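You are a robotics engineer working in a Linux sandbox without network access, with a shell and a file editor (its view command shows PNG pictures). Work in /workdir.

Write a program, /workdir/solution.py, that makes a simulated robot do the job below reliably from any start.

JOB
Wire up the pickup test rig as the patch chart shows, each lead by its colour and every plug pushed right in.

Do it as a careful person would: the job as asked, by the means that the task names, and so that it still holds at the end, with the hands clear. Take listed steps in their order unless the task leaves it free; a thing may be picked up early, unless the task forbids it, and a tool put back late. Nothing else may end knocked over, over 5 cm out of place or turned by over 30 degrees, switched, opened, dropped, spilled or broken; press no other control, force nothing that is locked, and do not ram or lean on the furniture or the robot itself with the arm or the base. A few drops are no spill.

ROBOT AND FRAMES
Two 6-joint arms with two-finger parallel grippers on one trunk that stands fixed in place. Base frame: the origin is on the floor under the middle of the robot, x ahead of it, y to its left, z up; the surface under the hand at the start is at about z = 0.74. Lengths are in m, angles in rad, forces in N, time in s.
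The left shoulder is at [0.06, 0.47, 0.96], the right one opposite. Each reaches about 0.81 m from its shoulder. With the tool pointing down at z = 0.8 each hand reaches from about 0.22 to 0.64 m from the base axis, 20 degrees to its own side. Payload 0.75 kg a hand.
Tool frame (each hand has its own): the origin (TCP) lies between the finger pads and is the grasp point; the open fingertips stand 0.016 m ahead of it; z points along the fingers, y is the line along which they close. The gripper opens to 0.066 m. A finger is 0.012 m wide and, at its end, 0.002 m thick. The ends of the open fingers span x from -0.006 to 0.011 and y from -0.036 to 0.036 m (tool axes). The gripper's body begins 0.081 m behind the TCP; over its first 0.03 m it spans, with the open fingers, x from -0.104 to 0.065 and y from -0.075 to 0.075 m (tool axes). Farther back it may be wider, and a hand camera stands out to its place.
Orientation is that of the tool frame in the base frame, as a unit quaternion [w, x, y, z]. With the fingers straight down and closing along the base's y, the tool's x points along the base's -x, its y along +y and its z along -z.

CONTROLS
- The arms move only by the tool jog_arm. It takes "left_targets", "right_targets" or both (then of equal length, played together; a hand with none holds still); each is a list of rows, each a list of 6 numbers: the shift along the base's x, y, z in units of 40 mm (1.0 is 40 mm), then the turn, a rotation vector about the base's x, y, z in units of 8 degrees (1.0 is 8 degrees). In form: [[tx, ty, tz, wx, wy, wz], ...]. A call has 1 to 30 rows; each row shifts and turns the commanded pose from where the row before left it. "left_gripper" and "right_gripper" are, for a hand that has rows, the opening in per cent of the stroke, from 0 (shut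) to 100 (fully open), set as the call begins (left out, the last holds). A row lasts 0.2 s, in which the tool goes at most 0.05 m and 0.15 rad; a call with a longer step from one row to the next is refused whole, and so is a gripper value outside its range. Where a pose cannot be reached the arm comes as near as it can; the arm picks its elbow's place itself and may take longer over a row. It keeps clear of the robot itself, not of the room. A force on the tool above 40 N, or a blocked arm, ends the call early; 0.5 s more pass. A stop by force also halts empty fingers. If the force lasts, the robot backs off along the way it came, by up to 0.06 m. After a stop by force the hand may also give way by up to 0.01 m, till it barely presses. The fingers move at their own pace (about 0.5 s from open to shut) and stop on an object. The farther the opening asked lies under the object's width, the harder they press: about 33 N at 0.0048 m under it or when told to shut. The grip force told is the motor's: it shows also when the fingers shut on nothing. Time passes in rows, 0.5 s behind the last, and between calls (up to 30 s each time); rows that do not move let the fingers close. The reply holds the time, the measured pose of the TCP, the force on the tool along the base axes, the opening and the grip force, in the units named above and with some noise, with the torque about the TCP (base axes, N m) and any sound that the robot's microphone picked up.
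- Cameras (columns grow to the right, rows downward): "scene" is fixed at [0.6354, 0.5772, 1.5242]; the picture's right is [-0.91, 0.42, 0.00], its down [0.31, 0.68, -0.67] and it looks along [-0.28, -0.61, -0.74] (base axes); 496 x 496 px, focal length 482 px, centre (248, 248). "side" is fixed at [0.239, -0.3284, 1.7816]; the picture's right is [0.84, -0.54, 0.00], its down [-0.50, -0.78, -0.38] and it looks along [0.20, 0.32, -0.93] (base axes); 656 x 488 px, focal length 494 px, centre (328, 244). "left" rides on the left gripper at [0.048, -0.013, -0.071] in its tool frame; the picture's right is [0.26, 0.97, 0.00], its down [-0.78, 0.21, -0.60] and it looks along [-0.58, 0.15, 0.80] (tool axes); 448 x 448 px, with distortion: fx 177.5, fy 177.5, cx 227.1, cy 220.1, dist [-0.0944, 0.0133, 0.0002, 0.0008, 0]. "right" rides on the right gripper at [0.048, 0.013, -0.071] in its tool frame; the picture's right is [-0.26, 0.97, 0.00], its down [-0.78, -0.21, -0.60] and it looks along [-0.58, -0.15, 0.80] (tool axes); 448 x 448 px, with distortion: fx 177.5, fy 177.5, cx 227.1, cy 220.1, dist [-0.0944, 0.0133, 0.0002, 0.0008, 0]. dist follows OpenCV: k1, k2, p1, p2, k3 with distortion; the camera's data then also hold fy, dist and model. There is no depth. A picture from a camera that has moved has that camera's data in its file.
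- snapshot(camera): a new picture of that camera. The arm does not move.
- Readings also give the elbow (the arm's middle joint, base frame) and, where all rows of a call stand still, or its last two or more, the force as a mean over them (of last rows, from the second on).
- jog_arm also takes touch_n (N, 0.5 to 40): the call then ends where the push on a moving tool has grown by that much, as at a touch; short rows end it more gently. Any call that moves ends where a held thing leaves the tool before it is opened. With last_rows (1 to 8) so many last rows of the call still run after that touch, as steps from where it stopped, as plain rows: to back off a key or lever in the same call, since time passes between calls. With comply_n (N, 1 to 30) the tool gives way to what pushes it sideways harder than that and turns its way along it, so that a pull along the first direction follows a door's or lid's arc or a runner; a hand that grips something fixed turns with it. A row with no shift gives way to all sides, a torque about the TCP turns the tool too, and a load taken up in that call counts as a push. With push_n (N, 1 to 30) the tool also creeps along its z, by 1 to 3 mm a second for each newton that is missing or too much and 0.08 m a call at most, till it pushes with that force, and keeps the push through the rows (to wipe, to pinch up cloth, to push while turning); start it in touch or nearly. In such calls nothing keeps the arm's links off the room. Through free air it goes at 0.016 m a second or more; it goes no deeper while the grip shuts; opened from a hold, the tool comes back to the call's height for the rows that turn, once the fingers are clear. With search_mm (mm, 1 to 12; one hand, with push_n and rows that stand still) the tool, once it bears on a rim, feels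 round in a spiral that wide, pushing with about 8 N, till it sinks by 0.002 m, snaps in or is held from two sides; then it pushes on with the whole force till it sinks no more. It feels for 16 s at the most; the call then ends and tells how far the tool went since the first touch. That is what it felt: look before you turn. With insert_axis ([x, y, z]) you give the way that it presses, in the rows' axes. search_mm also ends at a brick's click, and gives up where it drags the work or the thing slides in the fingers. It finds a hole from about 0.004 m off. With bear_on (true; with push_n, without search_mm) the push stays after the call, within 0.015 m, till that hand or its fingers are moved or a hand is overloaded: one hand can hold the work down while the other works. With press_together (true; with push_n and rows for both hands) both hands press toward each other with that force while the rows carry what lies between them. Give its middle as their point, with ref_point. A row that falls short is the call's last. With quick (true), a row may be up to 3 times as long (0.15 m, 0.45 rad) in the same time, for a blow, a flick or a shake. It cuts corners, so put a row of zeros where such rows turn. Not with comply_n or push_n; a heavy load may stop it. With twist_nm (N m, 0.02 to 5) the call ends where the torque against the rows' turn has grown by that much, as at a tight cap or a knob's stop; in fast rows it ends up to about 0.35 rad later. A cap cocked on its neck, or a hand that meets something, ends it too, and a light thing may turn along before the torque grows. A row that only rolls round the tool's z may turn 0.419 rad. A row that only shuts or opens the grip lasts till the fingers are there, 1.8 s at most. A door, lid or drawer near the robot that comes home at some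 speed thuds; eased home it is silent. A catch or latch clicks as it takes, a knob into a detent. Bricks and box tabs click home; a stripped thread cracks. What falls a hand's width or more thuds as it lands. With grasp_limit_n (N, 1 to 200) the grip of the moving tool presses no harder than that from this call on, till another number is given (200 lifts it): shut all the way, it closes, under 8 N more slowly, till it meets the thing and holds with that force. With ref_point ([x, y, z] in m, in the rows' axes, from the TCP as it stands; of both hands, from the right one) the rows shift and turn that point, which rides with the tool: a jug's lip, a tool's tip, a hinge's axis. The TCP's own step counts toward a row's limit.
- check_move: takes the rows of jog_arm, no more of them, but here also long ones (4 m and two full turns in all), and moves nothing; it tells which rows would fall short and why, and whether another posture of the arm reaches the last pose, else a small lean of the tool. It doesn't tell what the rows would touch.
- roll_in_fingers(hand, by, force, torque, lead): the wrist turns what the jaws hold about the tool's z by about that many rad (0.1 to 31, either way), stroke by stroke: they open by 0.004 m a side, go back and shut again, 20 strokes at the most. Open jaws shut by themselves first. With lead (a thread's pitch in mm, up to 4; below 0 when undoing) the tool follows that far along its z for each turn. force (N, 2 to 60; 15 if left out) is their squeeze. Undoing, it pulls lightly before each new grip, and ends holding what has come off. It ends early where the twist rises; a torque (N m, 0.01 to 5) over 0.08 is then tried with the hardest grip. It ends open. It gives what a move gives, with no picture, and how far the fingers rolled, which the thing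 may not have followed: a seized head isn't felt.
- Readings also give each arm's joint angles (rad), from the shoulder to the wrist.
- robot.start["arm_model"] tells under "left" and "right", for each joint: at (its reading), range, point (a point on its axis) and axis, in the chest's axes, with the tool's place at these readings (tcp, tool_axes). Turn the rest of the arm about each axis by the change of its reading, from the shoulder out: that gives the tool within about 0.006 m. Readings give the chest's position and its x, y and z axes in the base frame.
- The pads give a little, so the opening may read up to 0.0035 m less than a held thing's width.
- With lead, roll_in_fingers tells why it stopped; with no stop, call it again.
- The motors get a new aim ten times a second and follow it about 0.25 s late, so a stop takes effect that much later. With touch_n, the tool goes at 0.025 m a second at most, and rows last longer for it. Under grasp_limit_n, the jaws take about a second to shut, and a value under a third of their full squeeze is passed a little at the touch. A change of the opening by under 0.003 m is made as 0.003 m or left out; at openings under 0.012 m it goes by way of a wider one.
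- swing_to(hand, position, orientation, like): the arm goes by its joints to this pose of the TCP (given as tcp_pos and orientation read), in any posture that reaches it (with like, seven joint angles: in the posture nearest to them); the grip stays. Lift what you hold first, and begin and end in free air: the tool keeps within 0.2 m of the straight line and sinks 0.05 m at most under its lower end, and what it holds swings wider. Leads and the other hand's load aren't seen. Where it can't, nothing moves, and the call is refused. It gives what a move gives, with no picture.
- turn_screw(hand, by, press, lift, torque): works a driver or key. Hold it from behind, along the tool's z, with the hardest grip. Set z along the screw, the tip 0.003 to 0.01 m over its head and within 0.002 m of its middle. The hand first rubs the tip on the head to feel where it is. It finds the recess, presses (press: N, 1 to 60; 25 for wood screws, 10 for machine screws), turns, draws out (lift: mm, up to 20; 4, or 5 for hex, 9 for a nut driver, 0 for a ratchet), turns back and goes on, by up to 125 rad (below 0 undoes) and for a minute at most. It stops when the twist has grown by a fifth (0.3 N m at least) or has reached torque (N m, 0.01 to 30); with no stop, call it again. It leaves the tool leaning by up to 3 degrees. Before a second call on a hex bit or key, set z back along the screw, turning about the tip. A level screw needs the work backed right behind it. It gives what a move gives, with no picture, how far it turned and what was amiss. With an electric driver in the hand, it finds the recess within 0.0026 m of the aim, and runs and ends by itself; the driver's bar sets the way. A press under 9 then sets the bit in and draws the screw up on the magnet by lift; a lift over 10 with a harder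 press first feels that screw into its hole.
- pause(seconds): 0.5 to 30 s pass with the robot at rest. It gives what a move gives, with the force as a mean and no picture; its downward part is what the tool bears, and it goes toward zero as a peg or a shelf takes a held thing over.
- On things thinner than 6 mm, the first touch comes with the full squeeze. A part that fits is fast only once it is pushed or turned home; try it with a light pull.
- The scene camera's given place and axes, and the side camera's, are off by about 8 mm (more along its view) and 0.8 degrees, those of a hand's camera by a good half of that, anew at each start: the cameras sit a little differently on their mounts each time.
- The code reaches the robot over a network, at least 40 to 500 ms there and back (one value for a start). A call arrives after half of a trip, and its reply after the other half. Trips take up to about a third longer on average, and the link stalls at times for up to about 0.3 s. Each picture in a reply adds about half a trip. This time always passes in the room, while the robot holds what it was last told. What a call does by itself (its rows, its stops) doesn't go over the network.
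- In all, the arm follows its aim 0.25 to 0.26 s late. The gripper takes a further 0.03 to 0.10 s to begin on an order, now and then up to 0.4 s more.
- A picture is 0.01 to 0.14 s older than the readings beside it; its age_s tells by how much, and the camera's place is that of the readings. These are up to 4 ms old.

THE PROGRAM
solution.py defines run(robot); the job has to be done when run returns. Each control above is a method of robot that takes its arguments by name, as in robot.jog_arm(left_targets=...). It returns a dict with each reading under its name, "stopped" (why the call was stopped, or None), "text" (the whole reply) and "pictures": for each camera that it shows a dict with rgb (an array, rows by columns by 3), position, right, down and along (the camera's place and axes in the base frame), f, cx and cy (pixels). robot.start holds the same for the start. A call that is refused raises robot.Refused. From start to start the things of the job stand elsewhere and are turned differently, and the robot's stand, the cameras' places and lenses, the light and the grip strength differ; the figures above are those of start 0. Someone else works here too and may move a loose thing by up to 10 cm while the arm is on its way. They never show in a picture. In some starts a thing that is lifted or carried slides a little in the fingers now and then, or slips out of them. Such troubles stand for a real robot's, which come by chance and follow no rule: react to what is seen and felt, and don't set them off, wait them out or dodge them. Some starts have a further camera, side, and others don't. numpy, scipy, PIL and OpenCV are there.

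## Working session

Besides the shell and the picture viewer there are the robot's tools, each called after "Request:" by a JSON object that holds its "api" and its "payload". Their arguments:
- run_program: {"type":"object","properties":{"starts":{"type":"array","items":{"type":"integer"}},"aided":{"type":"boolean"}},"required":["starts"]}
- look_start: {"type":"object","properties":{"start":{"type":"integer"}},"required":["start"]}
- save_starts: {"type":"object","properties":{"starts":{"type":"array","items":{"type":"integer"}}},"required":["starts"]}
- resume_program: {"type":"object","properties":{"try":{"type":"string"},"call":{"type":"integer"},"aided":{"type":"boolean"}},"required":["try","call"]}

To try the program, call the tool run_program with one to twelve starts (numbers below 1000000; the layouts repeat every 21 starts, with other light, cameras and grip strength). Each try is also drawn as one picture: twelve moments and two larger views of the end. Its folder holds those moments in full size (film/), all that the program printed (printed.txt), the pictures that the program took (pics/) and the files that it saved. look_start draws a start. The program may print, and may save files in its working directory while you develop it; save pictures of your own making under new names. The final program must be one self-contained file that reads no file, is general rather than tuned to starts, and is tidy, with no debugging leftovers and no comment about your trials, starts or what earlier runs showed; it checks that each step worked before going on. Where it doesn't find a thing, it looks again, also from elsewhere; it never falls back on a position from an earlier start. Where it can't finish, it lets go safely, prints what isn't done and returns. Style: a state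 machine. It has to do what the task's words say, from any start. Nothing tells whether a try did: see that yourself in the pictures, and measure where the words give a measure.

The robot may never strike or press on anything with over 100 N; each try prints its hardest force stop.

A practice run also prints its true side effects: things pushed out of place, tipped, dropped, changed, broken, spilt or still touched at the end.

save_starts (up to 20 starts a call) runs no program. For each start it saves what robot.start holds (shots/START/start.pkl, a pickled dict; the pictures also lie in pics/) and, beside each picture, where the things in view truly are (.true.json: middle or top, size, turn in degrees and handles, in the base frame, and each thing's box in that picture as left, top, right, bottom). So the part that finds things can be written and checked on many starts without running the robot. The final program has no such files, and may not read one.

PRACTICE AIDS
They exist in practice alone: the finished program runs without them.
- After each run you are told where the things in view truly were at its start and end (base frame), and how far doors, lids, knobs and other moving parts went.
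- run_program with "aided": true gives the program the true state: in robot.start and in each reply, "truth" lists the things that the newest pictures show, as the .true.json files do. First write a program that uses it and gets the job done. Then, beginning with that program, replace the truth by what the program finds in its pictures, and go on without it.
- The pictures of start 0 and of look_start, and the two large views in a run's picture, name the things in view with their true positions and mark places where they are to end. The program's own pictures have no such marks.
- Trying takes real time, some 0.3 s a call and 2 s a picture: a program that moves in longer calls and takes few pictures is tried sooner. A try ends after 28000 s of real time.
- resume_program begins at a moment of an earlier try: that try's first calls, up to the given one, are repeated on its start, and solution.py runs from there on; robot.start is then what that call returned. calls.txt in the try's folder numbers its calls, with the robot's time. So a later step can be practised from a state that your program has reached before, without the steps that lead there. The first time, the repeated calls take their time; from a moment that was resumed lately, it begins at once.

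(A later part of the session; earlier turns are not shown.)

```bash
cd /workdir; cat src/g_plans.py
```

```text
# ---------------------------------------------------------------- plans

GRIP_ALONG = -0.0015
PICK_OPENING, RELEASE_OPENING = 38, 32
DIRECT_TILTS = rad(np.array([42, 32, 22, 37, 47, 27, 52]))
ROLLS = rad(np.array(sorted(range(-165, 181, 15), key=abs)))
CORD_REACH = 0.205
HOVER = 0.02
HANG_DROP, HANG_AHEAD = 0.185, 0.035


class Grasp:
    """How a hand takes a plug: with the fingers tilted toward its pin, and the camera on the pin's side unless flipped.

    With a skew the hand stands askew to the plug, which turns to the fingers as they shut.
    """

    def __init__(self, arm, tilt, flipped=False, deeper=0.0, skew=0.0):
        self.arm, self.tilt, self.flipped, self.skew = arm, tilt, flipped, skew
        self.opening = PICK_OPENING + 32 * abs(skew)
        self.turn = rot_y(tilt) @ rot_z(np.pi * flipped)
        self.point = (0.016 + 0.006 * abs(np.tan(tilt)) - 0.006 / np.cos(tilt)) * UP - deeper * self.turn[2]
        self.held = Plug(self.point - GRIP_ALONG * self.turn[0], self.turn[0], across=self.turn[1])

    def squared(self):
        return Grasp(self.arm, self.tilt, self.flipped) if self.skew else self

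    def pose(self, plug):
        axes = plug.axes @ rot_z(self.skew) @ self.turn
        return plug.at(GRIP_ALONG) - axes @ self.point, axes

    def joints(self, room, plug, margin=0.0005):
        """The joints at the grasp and before it, or None where the hand does not get there."""
        place, axes = self.pose(plug)
        if axes[2, 2] > -0.3:
            return None
        shifts = 0.001 * UP - 0.0025 * plug.axes[:, 2], 0.005 * UP - 0.03 * axes[:, 2]
        low, high = (self.arm.inverse(place + shift, axes) for shift in shifts)
        if min(self.arm.slack(low), self.arm.slack(high)) < 0.06 + 10 * margin or abs(low - high).max() > 0.7:
            return None
        if any(room.clearance(self.arm, q, self.opening / 100 * STROKE) < margin for q in (low, high)):
            return None
        return low, high

    def options(self, room, plug, rolls=ROLLS):
        """The plug, rolled to each side from which this grasp gets at it, with the joints there."""
        for roll in rolls:
            rolled = plug.rolled(roll)
            poses = self.joints(room, rolled)
            if poses:
                yield rolled, poses[0]


def upright(held, yaw):
    """Tool axes that point the held plug straight down, the fingers toward yaw."""
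    axes = leaning(yaw, np.arctan2(held.direction[0], held.direction[2]))
    return rot(np.cross(axes @ held.direction, -UP)) @ axes


class Planner:
    """Rates the ways of bringing a plug to one socket; anchor is the socket that its other end is in, if any."""

    def __init__(self, room, arms, socket, anchor, noise):
        self.room, self.arms, self.socket, self.anchor, self.noise = room, arms, socket, anchor, noise
        self.cord_root = None if anchor is None else room.socket(anchor) + 0.034 * UP
        grasps = [Grasp(arm, tilt) for tilt, arm in product(DIRECT_TILTS, arms)]
        ways = [(grasp, self.insertion(grasp.arm, grasp.held)) for grasp in grasps]
        self.direct_grasps = [(grasp, way[0] + 3 * abs(grasp.tilt - DIRECT_TILTS[0])) for grasp, way in ways if way]
        self.least_cost = min((cost for _, cost in self.direct_grasps), default=10)

    def insertion(self, arm, held, margin=0.001):
        """The cost and the fingers' yaw of the best way to put a held plug into the socket, or None."""
        room, socket, ways, width = self.room, self.socket, [], RELEASE_OPENING / 100 * STROKE
        for turn in rad(np.arange(-90, 121, 7.5)):
            axes = upright(held, room.yaw + turn)
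            place = room.socket(socket) - axes @ held.at(PIN_TIP)
            poses = [arm.inverse(place + shift, axes) for shift in (-PIN_LENGTH * UP, HOVER * UP, -0.04 * axes[:, 2])]
            if min(map(arm.slack, poses)) < 0.05 + 10 * margin or np.ptp(poses, axis=0).max() > 0.8:
                continue
            if any(room.clearance(arm, q, width, [socket]) < margin for q in poses):
                continue
            seated = poses[0]
            beside = room.clearance(arm, seated, width, ["rig", socket])
            cost = (0.3 * abs(turn) + 2 * max(0.6 - seated[4], 0) + 2 * max(1.1 - seated[2], 0) + 60 * max(0.012 - beside, 0)
                    + 2 * max(0.3 - arm.slack(seated), 0) + 4 * room.intrusion(arm, seated, width, [socket]))
            ways.append((cost + self.noise(), room.yaw + turn))
        return min(ways, default=None)

    def grasp_cost(self, grasp, plug, q, view=None):
        """How awkward, tight and crowded a grasp is."""
        room, arm, width = self.room, grasp.arm, grasp.opening / 100 * STROKE
        place, axes = grasp.pose(plug)
        fingers = np.array(list(product((-0.006, 0, 0.006), np.array([-1.25, -1, 1, 1.25]) * width / 2, [0.013])))
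        cost = (0.5 * np.arccos(-axes[2, 2]) + 0.5 * abs(plug.axes[2, 1]) + 2 * max(0.3 - arm.slack(q), 0)
                + 60 * max(0.012 - room.clearance(arm, q, width, ["table", "rig"]), 0)
                + 4 * room.intrusion(arm, q, width, [self.anchor]) + 50 * room.snag(arm, q))
        if view:
            cost += 4 * view.clutter(place + fingers @ axes.T) + 3 * (1 - plug.score)
        if self.anchor:
            t = np.linspace(0.15, 0.9, 12)[:, None]
            handles = (plug.at(PLUG_TAIL), plug.at(PLUG_TAIL - 0.1), self.cord_root + 0.1 * UP, self.cord_root)
            cord = sum(weight * t ** k * (1 - t) ** (3 - k) * handle for k, (weight, handle) in enumerate(zip((1, 3, 3, 1), handles)))
            centres, radii = arm.spheres(q, width)
            cost += 8 * np.maximum(radii + 0.004 - norm(cord[:, None] - centres, axis=2), 0).max(1).sum()
        return cost + self.noise()

    def direct_ways(self, plug, view):
        """Cost, grasp and rolled plug for each way that leads straight into the socket."""
        return [(cost + self.grasp_cost(grasp, rolled, q, view), grasp, rolled, None)
                for grasp, cost in self.direct_grasps for rolled, q in grasp.options(self.room, plug)]

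    def deepest(self, grasp, plug):
        """The same grasp with the plug as far between the pads as there is room for, since it holds better so."""
        for deeper in (0.005, 0.0025):
            other = Grasp(grasp.arm, grasp.tilt, deeper=deeper)
            if other.joints(self.room, plug, 0.004) and self.insertion(other.arm, other.held):
                return other
        return grasp

    def effort(self, plug):
        """About what it would cost to take a plug that lay so, and to put it in."""
        grasps = [(grasp, cost) for grasp, cost in self.direct_grasps if grasp.tilt in DIRECT_TILTS[:3]]
        return min([cost + self.grasp_cost(grasp, *option) for grasp, cost in grasps
                    for option in islice(grasp.options(self.room, plug), 1)] + [6])

    def resting_places(self):
        """Poses in front of the rig in which to leave a plug so that it can be taken for the socket; best first."""
        room, places = self.room, []
        if self.anchor:
            anchor = room.socket(self.anchor)
            for (x, dip), y, swing in product(((-0.145, 0.7), (-0.17, 0.2)), np.arange(-0.135, 0.14, 0.045), (-0.9, 0, 0.9)):
                tip = room.to_base((x, y, 0.005 - RIG_HEIGHT))
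                direction = np.cos(dip) * rot_z(swing) @ unit((tip - anchor) * (1, 1, 0)) - np.sin(dip) * UP
                plug = Plug(tip - PIN_TIP * direction, direction)
                cord = np.linspace(anchor, plug.at(PLUG_TAIL), 12) * (1, 1, 0) + (anchor[2] + 0.03) * UP
                crowding = 30 * max(0.035 - room.hard.distance(cord, ["table", "rig", "trimmer 0", "trimmer 1", self.anchor]).min(), 0)
                if norm(plug.at(PLUG_TAIL) - self.cord_root) < CORD_REACH - 0.02:
                    places.append((crowding + 4 * abs(y - SOCKETS[self.anchor][1]) + 0.3 * abs(swing), plug))
        else:
            for x, y, way in product((-0.155, -0.175), np.arange(-0.27, 0.3, 0.06), (1, -1)):
                plug = Plug(room.to_base((x, y, PLUG_RADIUS + 0.004 - RIG_HEIGHT)), heading(room.yaw + way * rad(85)))
                places.append((abs(y - SOCKETS[self.socket][1]), plug))
        rated = []
        for cost, plug in places:
            if min(plug.at(PIN_TIP)[0], plug.at(-0.05)[0]) > 0.25:
                flat = Plug(np.r_[plug.middle[:2], room.table + PLUG_RADIUS], heading(plug.yaw))
                likely = [Plug(each.middle, rot_z(turn) @ each.direction) for each, turn in ((flat, -0.35), (flat, 0.35), (plug, 0))]
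                rated.append((cost + np.mean([self.effort(each) for each in likely]), plug))
        say('places', [(round(c, 1), np.round(room.to_panel(p.middle)[:2] * 1000).tolist()) for c, p in sorted(rated, key=lambda place: place[0])[:5]])
        return [plug for _, plug in sorted(rated, key=lambda place: place[0])]

    def rest_for(self, grasp, places):
        """The first of these places that a grasp can reach, with its rank, or None."""
        for rank, place in enumerate(places):
            for rolled, _ in grasp.options(self.room, place):
                return rank, rolled
        return None

    def indirect_ways(self, plugs, view, colour):
        """Cost, grasp, rolled plug or piece of cord, and resting place for each way of moving a lead to a better place."""
        places, ways = self.resting_places(), []
        pieces = [] if self.anchor else view.cord_pieces(colour, plugs)
        for arm, tilt, flipped, skew in product(self.arms, rad(np.arange(-45, 46, 15)), (False, True), (0, -0.35, 0.35, -0.7, 0.7)):
            grasp = Grasp(arm, tilt, flipped, skew=skew)
            options = [(0, *option) for plug in plugs for option in grasp.options(self.room, plug)]
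            options += [(1.5, *option) for piece in pieces if not skew for option in grasp.options(self.room, piece, [0])]
            rest = options and self.rest_for(grasp.squared(), places)
            for cost, rolled, q in options if rest else ():
                cost += self.grasp_cost(grasp, rolled, q, view) + 0.08 * rest[0] + 0.3 * abs(tilt) + 1.3 * abs(skew)
                ways.append((cost, grasp, rolled, rest[1]))
        return ways


# ---------------------------------------------------------------- putting a plug in

PECKS = np.array([(0, 0), (-1.7, 0), (1.7, 0), (-3.4, 0), (3.4, 0), (0.6, 1.5), (-0.6, -1.5), (5.1, 0), (-5.1, 0),
                  (-1.4, 1.5), (1.4, -1.5), (2.6, 1.5), (-2.6, -1.5)]) / 1000
TWIST = rad(2.5)
PROBES = ((5, 1, 0, 0.0009), (7, 1, 1, 0.0018), (8, 1, 1.5, 0.0025), (9, 1, 2, 0.003), (12, 2, 3, 0.0033))
PUSHES = ((9, 1, 0), (17, 1, 0), (19, 3, 2), (20, 3, 3), (22, 3, 4), (24, 3, 4))


class Insertion:
    """A held plug's way into the socket at hole, with the fingers toward yaw.

    The plug can topple in the fingers, and then binds in the socket. So the hand is kept over centre as it pushes.
    """

    def __init__(self, arm, held, yaw, hole):
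        self.arm, self.yaw, self.hole, self.frame = arm, yaw, hole, rot_z(yaw)
        self.targets = [hole + self.frame[:, :2] @ offset for offset in PECKS]
        self.floors, self.snaps, self.toppled, self.tested = [0.0], arm.link.snaps, 0.0, False
        self.hold(held)
        self.approach = Approach(arm, self.axes, self.tip, 0.016 * UP)
        self.settle()

    def hold(self, held):
        self.held, self.axes = held, upright(held, self.yaw)
        self.tip, self.grip = (held.at(along) + self.arm.pin_error for along in (PIN_TIP, GRIP_ALONG))

    def settle(self):
        """Starts a push from where the hand stands."""
        self.centre, self.force, self.trim, self.lean = self.arm.locate(self.grip), np.zeros(3), np.zeros(3), 0.06

    @property
    def depth(self):
        return self.hole[2] - self.arm.locate(self.tip)[2] - np.median(self.floors)

    @property
    def snapped(self):
        return self.arm.link.snaps > self.snaps

    @property
    def inside(self):
        return self.snapped or self.depth > 0.005

    def press(self, force, twists=0, sway=0):
        """Bears down on the pin, twisting it to and fro so many times, and swaying forth and back with a force."""
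        arm, here, forward = self.arm, self.arm.locate(self.grip), self.frame[:, 0]
        behind = np.clip((self.centre - here) @ forward / 0.044, -0.05, 0.05)
        self.lean = np.clip(self.lean + behind, -0.1, 0.15)
        goal, path = np.r_[self.centre[:2], here[2] - 0.0015], [arm.aim]
        shares = np.linspace(0, 1, 8 * twists + 1) if twists else np.zeros(2)
        for share in shares:
            axes = rot(self.trim + TWIST * np.sin(2 * np.pi * twists * share) * UP) @ self.axes
            path.append(arm.inverse(goal - axes @ self.grip, axes, path[-1]))
            if path[-1] is None:
                raise Setback("the push was out of reach")
        before, self.force = self.force, force * ((self.lean + behind) * forward - UP)
        ramp = np.minimum(np.arange(1, len(shares) + 1) / min(len(shares), 3), 1)[:, None]
        forces = before + ramp * (self.force - before) + sway * np.sin(2 * np.pi * shares)[:, None] * forward
        arm.press(path[1:], forces, arm.locate(self.tip))
        self.trim = np.clip(self.trim + 0.5 * rotvec(self.axes @ arm.pose[1].T) * (1, 1, 0), -0.03, 0.03)
        say('push', force, twists, round(self.force @ forward, 1), sway, 'at', np.round((arm.locate(self.grip) - self.hole) @ self.frame * 1000 - (0, 0, 27.5), 1), 'rot', np.round(np.degrees(rotvec(arm.pose[1] @ self.axes.T)) @ self.frame, 1), np.round(arm.reading('force') @ self.frame), self.snapped, DIAG(arm))

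    def ease(self):
        """Takes the load off where the hand stands."""
        self.arm.lag = np.zeros(6)
        self.arm.press([self.arm.joints] * 3, np.outer((0.6, 0.3, 0), self.force), self.arm.locate(self.tip))

    def topple(self, drift):
        """Allows for the plug's turn in the fingers where the hand has drifted forward with the pin standing still."""
        angle = np.sign(drift) * max(abs(drift) - 0.0005, 0) / (PIN_TIP - GRIP_ALONG)
        self.toppled += angle
        if abs(self.toppled) > rad(12):
            raise Setback("the plug has turned in the fingers")
        direction = unit(self.held.direction - angle * self.frame[:, 0] @ self.axes)
        self.hold(Plug(self.held.at(GRIP_ALONG) - GRIP_ALONG * direction, direction, across=self.held.axes[:, 1]))
        self.approach.axes, self.approach.point = self.axes, self.tip

    def peck(self):
        """Sets the pin down at the next spot; tells whether it went into the socket there."""
        if not self.targets:
            raise Setback("the pin did not find the socket")
        arm, frame, floor = self.arm, self.frame, np.median(self.floors)
        target = self.targets.pop(0)
        goal = target - (floor + 0.003) * UP
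        miss = self.approach.line_up(goal, 0.36, lambda miss: (abs(miss @ frame) < (0.001, 0.0008, 0.0015)).all())
        self.approach.glide(goal, (0.27, 0.18, 0.09, 0))
        say('peck', np.round((target - self.hole) @ frame * 1000, 1), self.approach.passes, 'miss', np.round(miss @ frame * 1000, 1), 'at', np.round((arm.locate(self.tip) - self.hole) @ frame * 1000, 1), 'toppled', round(np.degrees(self.toppled), 1))
        self.targets = [other for other in self.targets if norm((other - target + miss)[:2]) > 0.0007]
        landing = arm.locate(self.tip)
        self.settle()
        self.press(4)
        for force, twists, sway, least in PROBES:
            if least < self.depth < 0.0055:
                self.press(force, twists, sway)
            else:
                break
        drift = (arm.locate(self.tip) - landing) @ frame[:, 0]
        if self.inside:
            self.centre = (self.centre + arm.locate(self.grip)) / 2
            error = (self.centre - self.hole) * (1, 1, 0)
            say('PINERR', arm.name, np.round(error @ frame * 1000, 1), 'drift', round(drift * 1000, 1), 'learnt', np.round(arm.pin_error @ self.axes.T @ frame * 1000, 1), 'pecks', len(self.floors))
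            arm.pin_error = arm.pin_error - 0.25 * np.clip(error @ self.axes, -0.0015, 0.0015)
            return True
        self.floors.append(self.depth + floor)
        self.topple(drift)
        return False

    def push(self):
        """Twists the plug in under a growing push, till it snaps home or the fingers slide."""
        for force, twists, sway in PUSHES:
            if self.snapped or not 0.004 < self.depth < 0.0165:
                break
            self.press(force, twists, sway)
        self.ease()

    def play(self):
        """How far the hand goes when it is rocked sideways: hardly at all while the pin is in the socket."""
        arm, side, ends = self.arm, self.frame[:, 1], []
        place, axes = arm.pose
        self.tested = True
        for shift in (0.006, -0.006, 0):
            arm.move(place + shift * side + 0.001 * UP, axes, 0.004, still=1)
            ends.append(arm.pose[0] @ side)
        return ends[0] - ends[1]
```

```bash
cd /workdir; cat src/d_room.py src/e_leads.py
```

```text
# ---------------------------------------------------------------- the room

class Boxes:
    """Named boxes, each given by its middle, its axes and its half sizes."""

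    def __init__(self):
        self.boxes = {}

    def put(self, name, middle, axes, half):
        self.boxes[name] = np.asarray(middle, float), axes, np.asarray(half, float)

    def distance(self, points, without=()):
        """How far each point is from the nearest box; below zero inside one."""
        boxes = [box for name, box in self.boxes.items() if name not in without]
        if not boxes:
            return np.ones(len(points))
        middles, axes, halves = (np.array(column) for column in zip(*boxes))
        beyond = abs((points - middles[:, None]) @ axes) - halves[:, None]
        return (norm(np.maximum(beyond, 0), axis=-1) + np.minimum(beyond.max(-1), 0)).min(0)

    def corners(self, name):
        middle, axes, half = self.boxes[name]
        return middle + (np.array(list(product((-1, 1), repeat=3))) * half) @ axes.T


LOOP_REACH = 0.125


class Room:
    """What the hands have to keep clear of: hard things, and the space where plugged-in cords stand."""

    def __init__(self, table):
        self.hard, self.soft = Boxes(), Boxes()
        self.hard.put("stand", (-0.2, 0, 0.79), np.eye(3), (0.375, 0.7, 0.05))
        for side in (-1, 1):
            self.hard.put(f"wall {side}", (0.6, 0.71 * side, 1), np.eye(3), (0.42, 0.1, 0.5))
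        self.update(np.array([0.5, -0.07, table + RIG_HEIGHT, 0.0]), {})

    def update(self, rig, plugged):
        """Places the rig and the plugs that stand in it."""
        self.origin, self.axes, self.yaw, self.table = rig[:3], rot_z(rig[3]), rig[3], rig[2] - RIG_HEIGHT
        self.plugged = plugged
        self.loops = [(self.socket(a) + self.socket(b)) / 2 + 0.034 * UP
                      for a, b in combinations(plugged, 2) if plugged[a] == plugged[b]]
        self.hard.put("table", (0.6, 0, self.table - 0.1), np.eye(3), (1, 1, 0.1))
        self.hard.put("rig", self.to_base((0, 0, -RIG_HEIGHT / 2)), self.axes, (*RIG_HALF, RIG_HEIGHT / 2))
        self.hard.put("pickups", self.to_base((0.07, 0, 0.009)), self.axes, (0.022, 0.185, 0.009))
        for number, place in enumerate(TRIMMERS):
            self.hard.put(f"trimmer {number}", self.to_base((*place, 0.003)), self.axes, (0.005, 0.005, 0.003))
        for name in SOCKETS:
            self.hard.boxes.pop(name, None)
            self.soft.boxes.pop(name, None)
            if name in plugged:
                self.hard.put(name, self.socket(name) + 0.02 * UP, self.axes, (0.006, 0.006, 0.02))
                self.soft.put(name, self.socket(name) + 0.06 * UP, self.axes, (0.03, 0.03, 0.06))

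    def add_chart(self, place, axes):
        """The chart's leaning board, and the upright leg behind it."""
        yaw = np.arctan2(axes[1, 0], axes[0, 0])
        self.hard.put("chart", place - axes @ (0.008, 0, 0.02), axes, (0.155, 0.215, 0.025))
        self.hard.put("chart leg", place + 0.105 * heading(yaw), rot_z(yaw), (0.02, 0.215, CHART_MIDDLE_HEIGHT))

    def with_plug(self, socket, colour):
        """The room as it will be with one more plug in."""
        room = deepcopy(self)
        room.update(np.r_[self.origin, self.yaw], {**self.plugged, socket: colour})
        return room

    def to_base(self, point):
        return self.origin + np.asarray(point) @ self.axes.T

    def to_panel(self, point):
        return (point - self.origin) @ self.axes

    def socket(self, name):
        return self.to_base((*SOCKETS[name], 0))

    def level(self, point):
        """The height of the surface under a point."""
        return self.table + RIG_HEIGHT * (abs(self.to_panel(point)[..., :2]) < RIG_HALF).all(-1)

    def clearance(self, arm, q, width, without=(), cargo=()):
        centres, radii = arm.spheres(q, width, cargo)
        return (self.hard.distance(centres, without) - radii).min()

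    def intrusion(self, arm, q, width, without=()):
        """How deep the hand is among the cords, summed over its spheres."""
        centres, radii = arm.spheres(q, width)
        return np.maximum(radii - self.soft.distance(centres, without), 0).sum()

    def snag(self, arm, q):
        """How far the hand's camera or motor, which can hook a cord, is within or under the reach of a plugged lead's loop."""
        place, axes = arm.forward(q)
        hooks = place + np.array([(0.054, 0.013 * arm.side, -0.079), (-0.1, 0, -0.111)]) @ axes.T
        offsets = [np.maximum((hook - loop) * (1, 1, 2), (-1, -1, 0)) for hook, loop in product(hooks, self.loops)]
        return max(LOOP_REACH - min(map(norm, offsets), default=1), 0)

    def in_sight(self, eye, target):
        return self.hard.distance(np.linspace(eye, target, 30)[:-2], SOCKETS).min() > 0

    def route(self, arm, start, goal, width, step, cargo=(), allowed=None):
        """The best of some paths that rise, cross over and come down again, or None."""
        p0, p1 = arm.forward(start)[0], arm.forward(goal)[0]
        least = min(self.clearance(arm, q, width, (), cargo) for q in (start, goal))
        routes = []
        for rise in (None, 0.0, 0.025, 0.05, 0.09, 0.14, 0.2):
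            stops = [start, goal]
            if rise is not None:
                height = max(p0[2], p1[2]) + rise
                stops[1:1] = [arm.placed(q, np.r_[p[:2], height]) for q, p in ((start, p0), (goal, p1))]
            if any(arm.slack(q) < -0.05 for q in stops[1:-1]):
                continue
            path = [q for a, b in zip(stops, stops[1:]) if abs(a - b).max() > 1e-3 for q in arm.blend(a, b, step)] or [goal]
            if allowed and not all(allowed(q) for q in path):
                continue
            if min(self.clearance(arm, q, width, (), cargo) for q in path) >= min(least - 0.002, 0.012):
                intrusion = sum(self.intrusion(arm, q, width) for q in path)
                routes.append((len(path) + 40 * intrusion, path))
                if intrusion == 0:
                    break
        return min(routes, key=lambda route: route[0])[1] if routes else None

    def viewpoint(self, arm, target, distances, slant_cost=None):
        """Joints from which the hand's camera has a free view of target, or None.

        slant_cost rates the direction from target to the camera.
        """
        here, poses = arm.joints, []
        slants = [UP] + [unit(UP + lean * heading(k * np.pi / 4)) for lean in (0.3, 0.6, 1.0) for k in range(8)]
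        for distance, slant in product(distances, slants):
            eye = target + distance * slant
            cost = 8 * distance + (slant_cost(slant) if slant_cost else 2 * (1 - slant[2]))
            if not self.in_sight(eye, target):
                continue
            for k in range(12):
                across = unit(np.cross(slant, heading(k * np.pi / 6)))
                axes = np.c_[np.cross(across, -slant), across, -slant] @ rot_y(0.2)
                q = arm.inverse(eye - axes @ arm.mount[0], axes)
                if arm.slack(q) > 0.15:
                    poses.append((cost + 0.25 * norm(q - here), q))
        best_cost, best = np.inf, None
        for cost, q in sorted(poses, key=lambda pose: pose[0]):
            if cost > best_cost:
                break
            if self.clearance(arm, q, STROKE) > 0.02 and norm(arm.forward(q)[0] - target) > 0.05:
                cost += 10 * self.intrusion(arm, q, STROKE) + 30 * self.snag(arm, q)
                if cost < best_cost:
                    best_cost, best = cost, q
        return best
# ---------------------------------------------------------------- the leads
# Along a plug, from the middle of its barrel toward the pin.

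PIN_TIP, PLUG_TAIL, PLUG_RADIUS, PIN_LENGTH = 0.026, -0.022, 0.006, 0.014
CORD_RADIUS = 0.002
PLUG_PARTS = ((-0.012, 0.012, PLUG_RADIUS), (-0.017, -0.012, 0.0036), (-0.023, -0.017, 0.003))
PIN = (0.012, PIN_TIP - 0.002, 0.0016)
HUES = {"red": (2, 0.3), "yellow": (49, 0.26), "green": (132, 0.23), "blue": (-136, 0.26), "purple": (-84, 0.16)}


def outline_mask(camera, points, grow=0):
    mask = np.zeros(camera.rgb.shape[:2], np.uint8)
    points = points[(points - camera.place) @ camera.axes[:, 2] > 0.01]
    if len(points) > 2:
        hull = cv2.convexHull(camera.project(points).clip(-2000, 2000).round().astype(np.int32))
        cv2.fillConvexPoly(mask, hull, 1)
    return cv2.dilate(mask, np.ones((2 * grow + 1,) * 2, np.uint8)) > 0


def box_mask(eye, rays, middle, axes, half):
    """Which of the rays from eye meet a box."""
    near, far = 0, np.inf
    for axis, size in zip(axes.T, half):
        pace = 1 / (rays @ axis + 1e-12)
        centre, reach = (middle - eye) @ axis * pace, size * abs(pace)
        near, far = np.maximum(near, centre - reach), np.minimum(far, centre + reach)
    return near < far


class View:
    """A hand's picture, balanced on the grey table, with a map of each lead's colour."""

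    def __init__(self, camera, room):
        self.camera, self.maps = camera, {}
        self.height = camera.place[2] - room.table
        rays = camera.all_rays()
        ground = camera.on_level_rays(rays, room.table)
        x, y, _ = room.to_panel(camera.on_level_rays(rays, room.origin[2])).astype(np.float32).transpose(2, 0, 1)
        self.printed = cv2.remap(PRINT_MARGIN, 239.5 - 1000 * y, 149.5 - 1000 * x, cv2.INTER_NEAREST) > 0
        self.fingers = outline_mask(camera, camera.fingers[0], 1) | outline_mask(camera, camera.fingers[1], 1)
        shut = norm(camera.fingers[0][0] - camera.fingers[1][0]) < 0.016
        self.shaded = outline_mask(camera, np.vstack(camera.fingers), 1) & shut
        self.room, self.plugged = room, dict(room.plugged)
        self.boxes = {name: box_mask(camera.place, rays, middle, axes, half + 0.003 * (name != "rig"))
                      for name, (middle, axes, half) in room.hard.boxes.items() if name != "table"}
        self.hidden = self.region("pickups", "chart", "stand", "trimmer")
        self.panel = self.region("rig")
        self.inner_panel = self.panel & (abs(x) < RIG_HALF[0] - 0.003) & (abs(y) < RIG_HALF[1] - 0.012) & ~self.hidden & ~self.fingers
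        self.on_table = (rays[..., 2] < -0.2) & (abs(ground[..., :2] - (0.55, -0.05)) < (0.33, 0.6)).all(-1)
        rgb = cv2.GaussianBlur(camera.rgb.astype(np.float32), (0, 0), 0.7)
        grey = self.on_table & ~(self.hidden | self.panel | self.fingers)
        grey = rgb[grey if grey.sum() > 500 else ~self.fingers]
        self.grey = float(np.median(grey))
        self.rgb = rgb / np.median((grey + 1) / (grey + 1).mean(1, keepdims=True), 0)
        share = self.rgb / (self.rgb.sum(-1, keepdims=True) + 0.15 * self.grey)
        chroma = share @ np.array([1, -0.5 + 0.866j, -0.5 - 0.866j])
        self.hue, self.saturation = np.angle(chroma), abs(chroma)

    def region(self, *names):
        """The pixels of the room's boxes whose names begin so."""
        return np.any([mask for name, mask in self.boxes.items() if name.startswith(names)] + [self.fingers & False], 0)

    def decoys(self, colour):
        """The pixels where something other than a loose plug has this colour."""
        plugged = self.region(*(name for name in self.plugged if self.plugged[name] == colour))
        if colour == "white":
            return plugged | self.hidden | self.printed | self.shaded
        return plugged | self.region(*{"blue": ["trimmer"], "yellow": ["pickups"]}.get(colour, ()))

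    def lightness(self):
        """The logarithm of how much lighter each pixel is than the table round it; on the dark rig, half of that."""
        light = np.log((self.rgb.mean(-1) + 1) / (self.grey + 1)).astype(np.float32)
        size = int(np.clip(0.022 * self.camera.focal[0] / self.height, 15, 45))

        def above(ground, contrast):
            for _ in range(3):
                sums = cv2.blur(cv2.blur(np.dstack([light * ground, ground]), (size, size)), (size, size))
                excess = (light - sums[..., 0] / (sums[..., 1] + 0.02)) / contrast
                ground = ground & (excess < 0.13)
            return excess

        table = (light > np.where(self.fingers, -0.35, -0.6)) & (self.saturation < 0.05) & ~self.panel & ~self.hidden
        return np.where(self.inner_panel, above(self.inner_panel & ~self.printed, 2), above(table, 1))

    def colour_map(self, colour):
        """From 0 to 1, how much each pixel looks like this lead."""
        if colour not in self.maps:
            if colour == "white":
                score = (self.lightness() - 0.06) / 0.28 * np.clip((0.09 - self.saturation) / 0.04, 0, 1)
            else:
                hue, saturation = HUES[colour]
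                off = np.degrees(abs(wrap(self.hue - rad(hue))))
                score = (self.saturation / saturation - 0.15) / 0.7 * np.clip((17 - off) / 7, 0, 1)
            self.maps[colour] = (np.clip(score, 0, 1) * ~self.decoys(colour)).astype(np.float32)
        return self.maps[colour]

    def evidence(self, colour):
        """The colour's map, and as a second channel the weight of each pixel: none where something else covers it."""
        if (colour, "weighted") not in self.maps:
            others = sum(self.colour_map(other) for other in HUES if other != colour)
            weight = np.clip(1 - 2 * others, 0, 1) * ~self.decoys(colour)
            self.maps[colour, "weighted"] = np.dstack([self.colour_map(colour), weight]).astype(np.float32)
        return self.maps[colour, "weighted"]

    def clutter(self, points):
        """How much of the leads' colours there is at these points, from 0 to 1."""
        return float(sum(self.camera.sample(points[None], self.colour_map(colour)) for colour in (*HUES, "white")).mean())

    def cord_beside(self, colour, hole, yaw):
        """How far to the left of a socket a cord lies on the panel, for a hand that faces yaw."""
        offsets = np.arange(-0.03, 0.0301, 0.001)
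        points = hole + offsets[:, None] * heading(yaw + np.pi / 2) + np.array([0.001, 0.003, 0.005])[:, None, None] * UP
        profile = np.convolve(self.camera.sample(points, self.colour_map(colour)).mean(0), np.ones(3) / 3, "same")
        return min(offsets[profile > np.median(profile) + 0.45], key=abs, default=np.inf)

    def signal(self, colour):
        """A picture in which a plug of this colour is bright."""
        if colour == "white":
            return self.rgb.mean(-1)
        return self.rgb @ np.cos(rad(HUES[colour][0] - np.array([0, 120, 240])))

    def gap(self, colour, hole):
        """How high over its socket the lower edge of a standing plug's barrel shows."""
        toward = self.camera.place - hole
        rim = [hole + PLUG_RADIUS * heading(np.arctan2(toward[1], toward[0]) + turn) for turn in np.linspace(-0.9, 0.9, 11)]
        heights = np.arange(-0.002, 0.013, 0.00025)
        pixels = self.camera.project(rim + heights[:, None, None] * UP)
        profile = np.median(map_coordinates(self.signal(colour), pixels.T[::-1], order=1), axis=0)
        rises = np.array([profile[k + 8:k + 18].min() - profile[k] for k in range(len(heights) - 18)])
        first = np.argmax(rises > 0.5 * rises.max())
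        return max(heights[first + rises[first:first + 7].argmax()], 0)

    def blobs(self, colour):
        """Where this colour is as thick as a barrel, as points at the height of a lying plug; thickest first."""
        room, mask = self.room, (self.colour_map(colour) > 0.45) & ~self.region("chart", "stand")
        mask = cv2.morphologyEx(mask.astype(np.uint8), cv2.MORPH_CLOSE, np.ones((3, 3), np.uint8))
        radius = cv2.GaussianBlur(cv2.distanceTransform(mask, cv2.DIST_L2, 5), (0, 0), 1)
        peaks = np.argwhere((radius == cv2.dilate(radius, np.ones((7, 7), np.uint8))) & (radius > 1.5) & (self.on_table | self.panel))
        found = []
        for i, j in peaks:
            point = self.camera.on_level([j, i], room.table + PLUG_RADIUS + RIG_HEIGHT * self.panel[i, j])
            depth = (point - self.camera.place) @ self.camera.axes[:, 2]
            found.append((radius[i, j] * depth / self.camera.focal[0], point))
        points = []
        for thickness, point in sorted(found, key=lambda blob: -blob[0]):
            if 0.0032 < thickness < 0.02 and all(norm(point - other) > 0.015 for other in points):
                points.append(point)
        return points

    def cord_pieces(self, colour, plugs):
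        """Straight pieces of a cord that lies on the table round its plugs."""
        x, y, _ = plugs[0].middle
        points = plane_grid(x - 0.16, x + 0.16, y - 0.16, y + 0.16, self.room.table + CORD_RADIUS, 0.001)
        seen = self.camera.sample(points, self.colour_map(colour) * ~self.panel) * self.camera.sees(points)
        angles, turns = rad(np.arange(0, 180, 10)), []
        offsets = plane_grid(-0.012, 0.012, -0.012, 0.012, 0, 0.001)
        for angle in angles:
            along, across = abs(offsets @ heading(angle)), abs(offsets @ heading(angle + np.pi / 2))
            core, flanks = (along < 0.009) & (across < 0.0015), (along < 0.009) & (abs(across - 0.006) < 0.002)
            turns.append(cv2.filter2D(seen.astype(np.float32), -1, core / core.sum() - 2 * flanks / flanks.sum()))
        scores, pieces = np.max(turns, 0), []
        for i, j in sorted(np.argwhere(scores > 0.4), key=lambda cell: -scores[tuple(cell)]):
            middle = points[i, j] + (PLUG_RADIUS - CORD_RADIUS) * UP
            if all(norm(middle - other.middle) > 0.02 for other in pieces + plugs):
                pieces.append(CordPiece(middle, heading(angles[np.argmax([turn[i, j] for turn in turns])]), scores[i, j]))
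        return pieces

    def likeness(self, colour, middles, directions, step):
        """For each of many poses of a plug, how well its outline correlates with the colour's map."""
        sight = middles - self.camera.place
        blur = (0.7 * norm(sight, axis=1) / self.camera.focal[0] + 0.2 * step)[:, None, None]
        sight = unit(sight)
        side = unit(np.cross(sight, directions))
        cosine = (sight * directions).sum(1)[:, None, None]
        sine = np.sqrt(np.maximum(1 - cosine ** 2, 1e-4))
        u = np.arange(-0.011, 0.01101, step)[None, :, None]
        v = np.linspace(-0.0225 * sine - 0.004 * abs(cosine), 0.02 * sine + 0.01 * abs(cosine), int(0.046 / step), axis=2)[..., 0]
        outside = np.min([np.maximum(abs(u) - r, abs(v - (a + b) / 2 * sine) - (b - a) / 2 * sine
                                     - abs(cosine) * np.sqrt(np.maximum(r * r - u * u, 0)))
                          for a, b, r in PLUG_PARTS + (PIN,) * (colour == "white")], 0)
        model = np.clip(0.5 - outside / (3 * blur), 0, 1).reshape(len(middles), -1)
        depth = np.clip(v / sine, PLUG_TAIL, 0.012) * cosine
        points = middles[:, None, None] + sum(length[..., None] * way[:, None, None] for length, way in
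                                              ((u, side), (v, np.cross(side, sight)), (depth, sight)))
        seen, weight = self.camera.sample(points.reshape(len(middles), -1, 3), self.evidence(colour)).transpose(2, 0, 1)
        total = weight.sum(1, keepdims=True) + 1e-6
        seen, model = (a - (a * weight).sum(1, keepdims=True) / total for a in (seen, model))
        spread = ((seen * seen + 0.01) * weight).sum(1) * (model * model * weight).sum(1)
        return (seen * model * weight).sum(1) / np.sqrt(spread + 1e-9) * np.minimum(weight.mean(1) / 0.4, 1)

    def edges(self, colour, plug):
        """Rays to the two straight edges of a plug's barrel, and on which side of it each one is."""
        camera, sight = self.camera, plug.middle - self.camera.place
        side, pixel = unit(np.cross(plug.direction, sight)), norm(sight) / camera.focal[0]
        signs, along = (a.ravel() for a in np.meshgrid((-1, 1), np.linspace(-0.0095, 0.0095, 14)))
        signal, steps = self.signal(colour), np.linspace(-3, 3, 25) * pixel
        radii = np.full(len(signs), PLUG_RADIUS)
        for _ in range(3):
            points = plug.at(along[:, None, None]) + (signs[:, None] * (radii[:, None] + steps))[..., None] * side
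            profile = map_coordinates(signal, camera.project(points).T[::-1], order=1).T
            fall = np.maximum(-np.gradient(profile, axis=1), 0)
            weights = fall ** 3 * np.exp(-(steps / (2.5 * pixel)) ** 2) + 1e-9
            radii = radii + (weights * steps).sum(1) / weights.sum(1)
        strength = fall.max(1)
        good = (strength > 0.35 * np.median(strength)) & (abs(radii - PLUG_RADIUS) < 0.0008 + pixel)
        return unit(plug.at(along[:, None]) + (signs * radii)[:, None] * side - camera.place)[good], signs[good]


class Plug:
    """The middle of a plug's barrel, the way that its pin points, and how well the pictures bear that out.

    Its axes point toward the pin, across it as the fingers are to close (level, unless given) and away from the hand.
    """

    least_width = 0.008

    def __init__(self, middle, direction, score=0.0, across=None):
        self.middle, self.direction, self.score = middle, direction, score
        away = unit(np.cross(direction, np.cross(direction, UP) + 1e-9 if across is None else across))
        self.axes = np.c_[direction, np.cross(away, direction), away]

    def rolled(self, angle):
        return type(self)(self.middle, self.direction, self.score, self.axes @ (0, np.cos(angle), np.sin(angle)))

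    def in_frame(self, origin, axes):
        return type(self)((self.middle - origin) @ axes, self.direction @ axes, self.score, self.axes[:, 1] @ axes)

    def out_of_frame(self, origin, axes):
        return self.in_frame(-origin @ axes, axes.T)

    @property
    def yaw(self):
        return np.arctan2(self.direction[1], self.direction[0])

    @property
    def dip(self):
        return -np.arcsin(self.direction[2])

    def at(self, along):
        return self.middle + along * self.direction

    def refined(self, views, colour, spread, rounds=6):
        """The best-fitting pose nearby; spread holds the shifts along the plug's axes, its swing and its dip."""
        random, axes = np.random.default_rng(0), self.axes
        mean, root = np.zeros(5), np.diag(spread)
        for _ in range(rounds):
            trials = mean + random.standard_normal((80, 5)) @ root
            trials[0] = mean
            middles = self.middle + trials[:, :3] @ axes.T
            directions = unit(self.direction + trials[:, 3:] @ axes[:, 1:].T)
            scores = np.mean([view.likeness(colour, middles, directions, 0.0012) for view in views], 0)
            best = trials[np.argsort(-scores)[:12]]
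            root = np.linalg.qr(np.r_[(best - best.mean(0)) / 3, 0.35 * root], "r")
            mean = best.mean(0)
        return Plug(self.middle + axes @ mean[:3], unit(self.direction + axes[:, 1:] @ mean[3:]), scores.max(), axes[:, 1])

    def sharpened(self, views, colour):
        """The same plug with its axis fitted to the edges of its barrel."""
        edges = [(view.camera.place, *view.edges(colour, self)) for view in views]

        def changed(x):
            across = self.axes[:, 1:]
            return Plug(self.middle + across @ x[:2], unit(self.direction + across @ x[2:4]), self.score, self.axes[:, 1])

        def residuals(x):
            plug = changed(x)
            return np.concatenate([unit(np.cross(plug.direction, rays)) @ (eye - plug.middle) - signs * (PLUG_RADIUS + swell)
                                   for (eye, rays, signs), swell in zip(edges, x[4:])])

        zero = np.zeros(4 + len(views))
        spread = [0.001, 0.001, 0.08, 0.08] + [0.0005] * len(views)
        return changed(robust_fit(residuals, zero, zero, spread, (5e-4, 3e-4, 2e-4, 2e-4))[0])


class CordPiece(Plug):
    """A piece of cord by which to take a lead, posed like a plug that lay there."""

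    least_width = 0.0


def best_pose(views, colour, middles, directions):
    middles, directions = (np.array(column) for column in zip(*product(middles, directions)))
    scores = np.mean([view.likeness(colour, middles, directions, 0.0022) for view in views], 0)
    return Plug(middles[scores.argmax()], directions[scores.argmax()], scores.max())


def either_way(plug, *fit):
    """Refines a plug as it is and turned end for end, and returns the better."""
    best = max(plug.refined(*fit), Plug(plug.at(-0.003), -plug.direction).refined(*fit), key=lambda each: each.score)
    return Plug(best.middle, best.direction, best.score)


def lying_plug(view, colour, point):
    """The plug that best fits a blob of one view, taken to lie flat."""
    middles = point + 0.005 * np.array([(0, 0, 0), (1, 0, 0), (-1, 0, 0), (0, 1, 0), (0, -1, 0)])
    plug = best_pose([view], colour, middles, [heading(k * np.pi / 12) for k in range(24)])
    return either_way(plug, [view], colour, (0.003, 0.002, 0, 0.12, 0), 4)


def spatial_plug(views, colour, point, table):
    """The plug that best fits a blob of the last view in all the views, however it lies or hangs."""
    eye = views[-1].camera.place
    heights = np.arange(table + 0.003, min(table + 0.13, eye[2] - 0.06), 0.003)
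    line = eye + (point - eye) * ((heights - eye[2]) / (point[2] - eye[2]))[:, None]
    thick = np.min([view.camera.sample(line[None], cv2.blur(view.colour_map(colour), (7, 7)))[0] for view in views], 0)
    directions = [np.cos(dip) * heading(yaw) - np.sin(dip) * UP for dip in rad([-20, 0, 20, 40, 60, 80])
                  for yaw in np.linspace(0, 2 * np.pi, int(20 * np.cos(dip)) + 2)[1:]]
    plug = best_pose(views, colour, line[np.argsort(-thick)[:8]], directions)
    return either_way(plug, views, colour, (0.003, 0.002, 0.003, 0.15, 0.2), 7)
```

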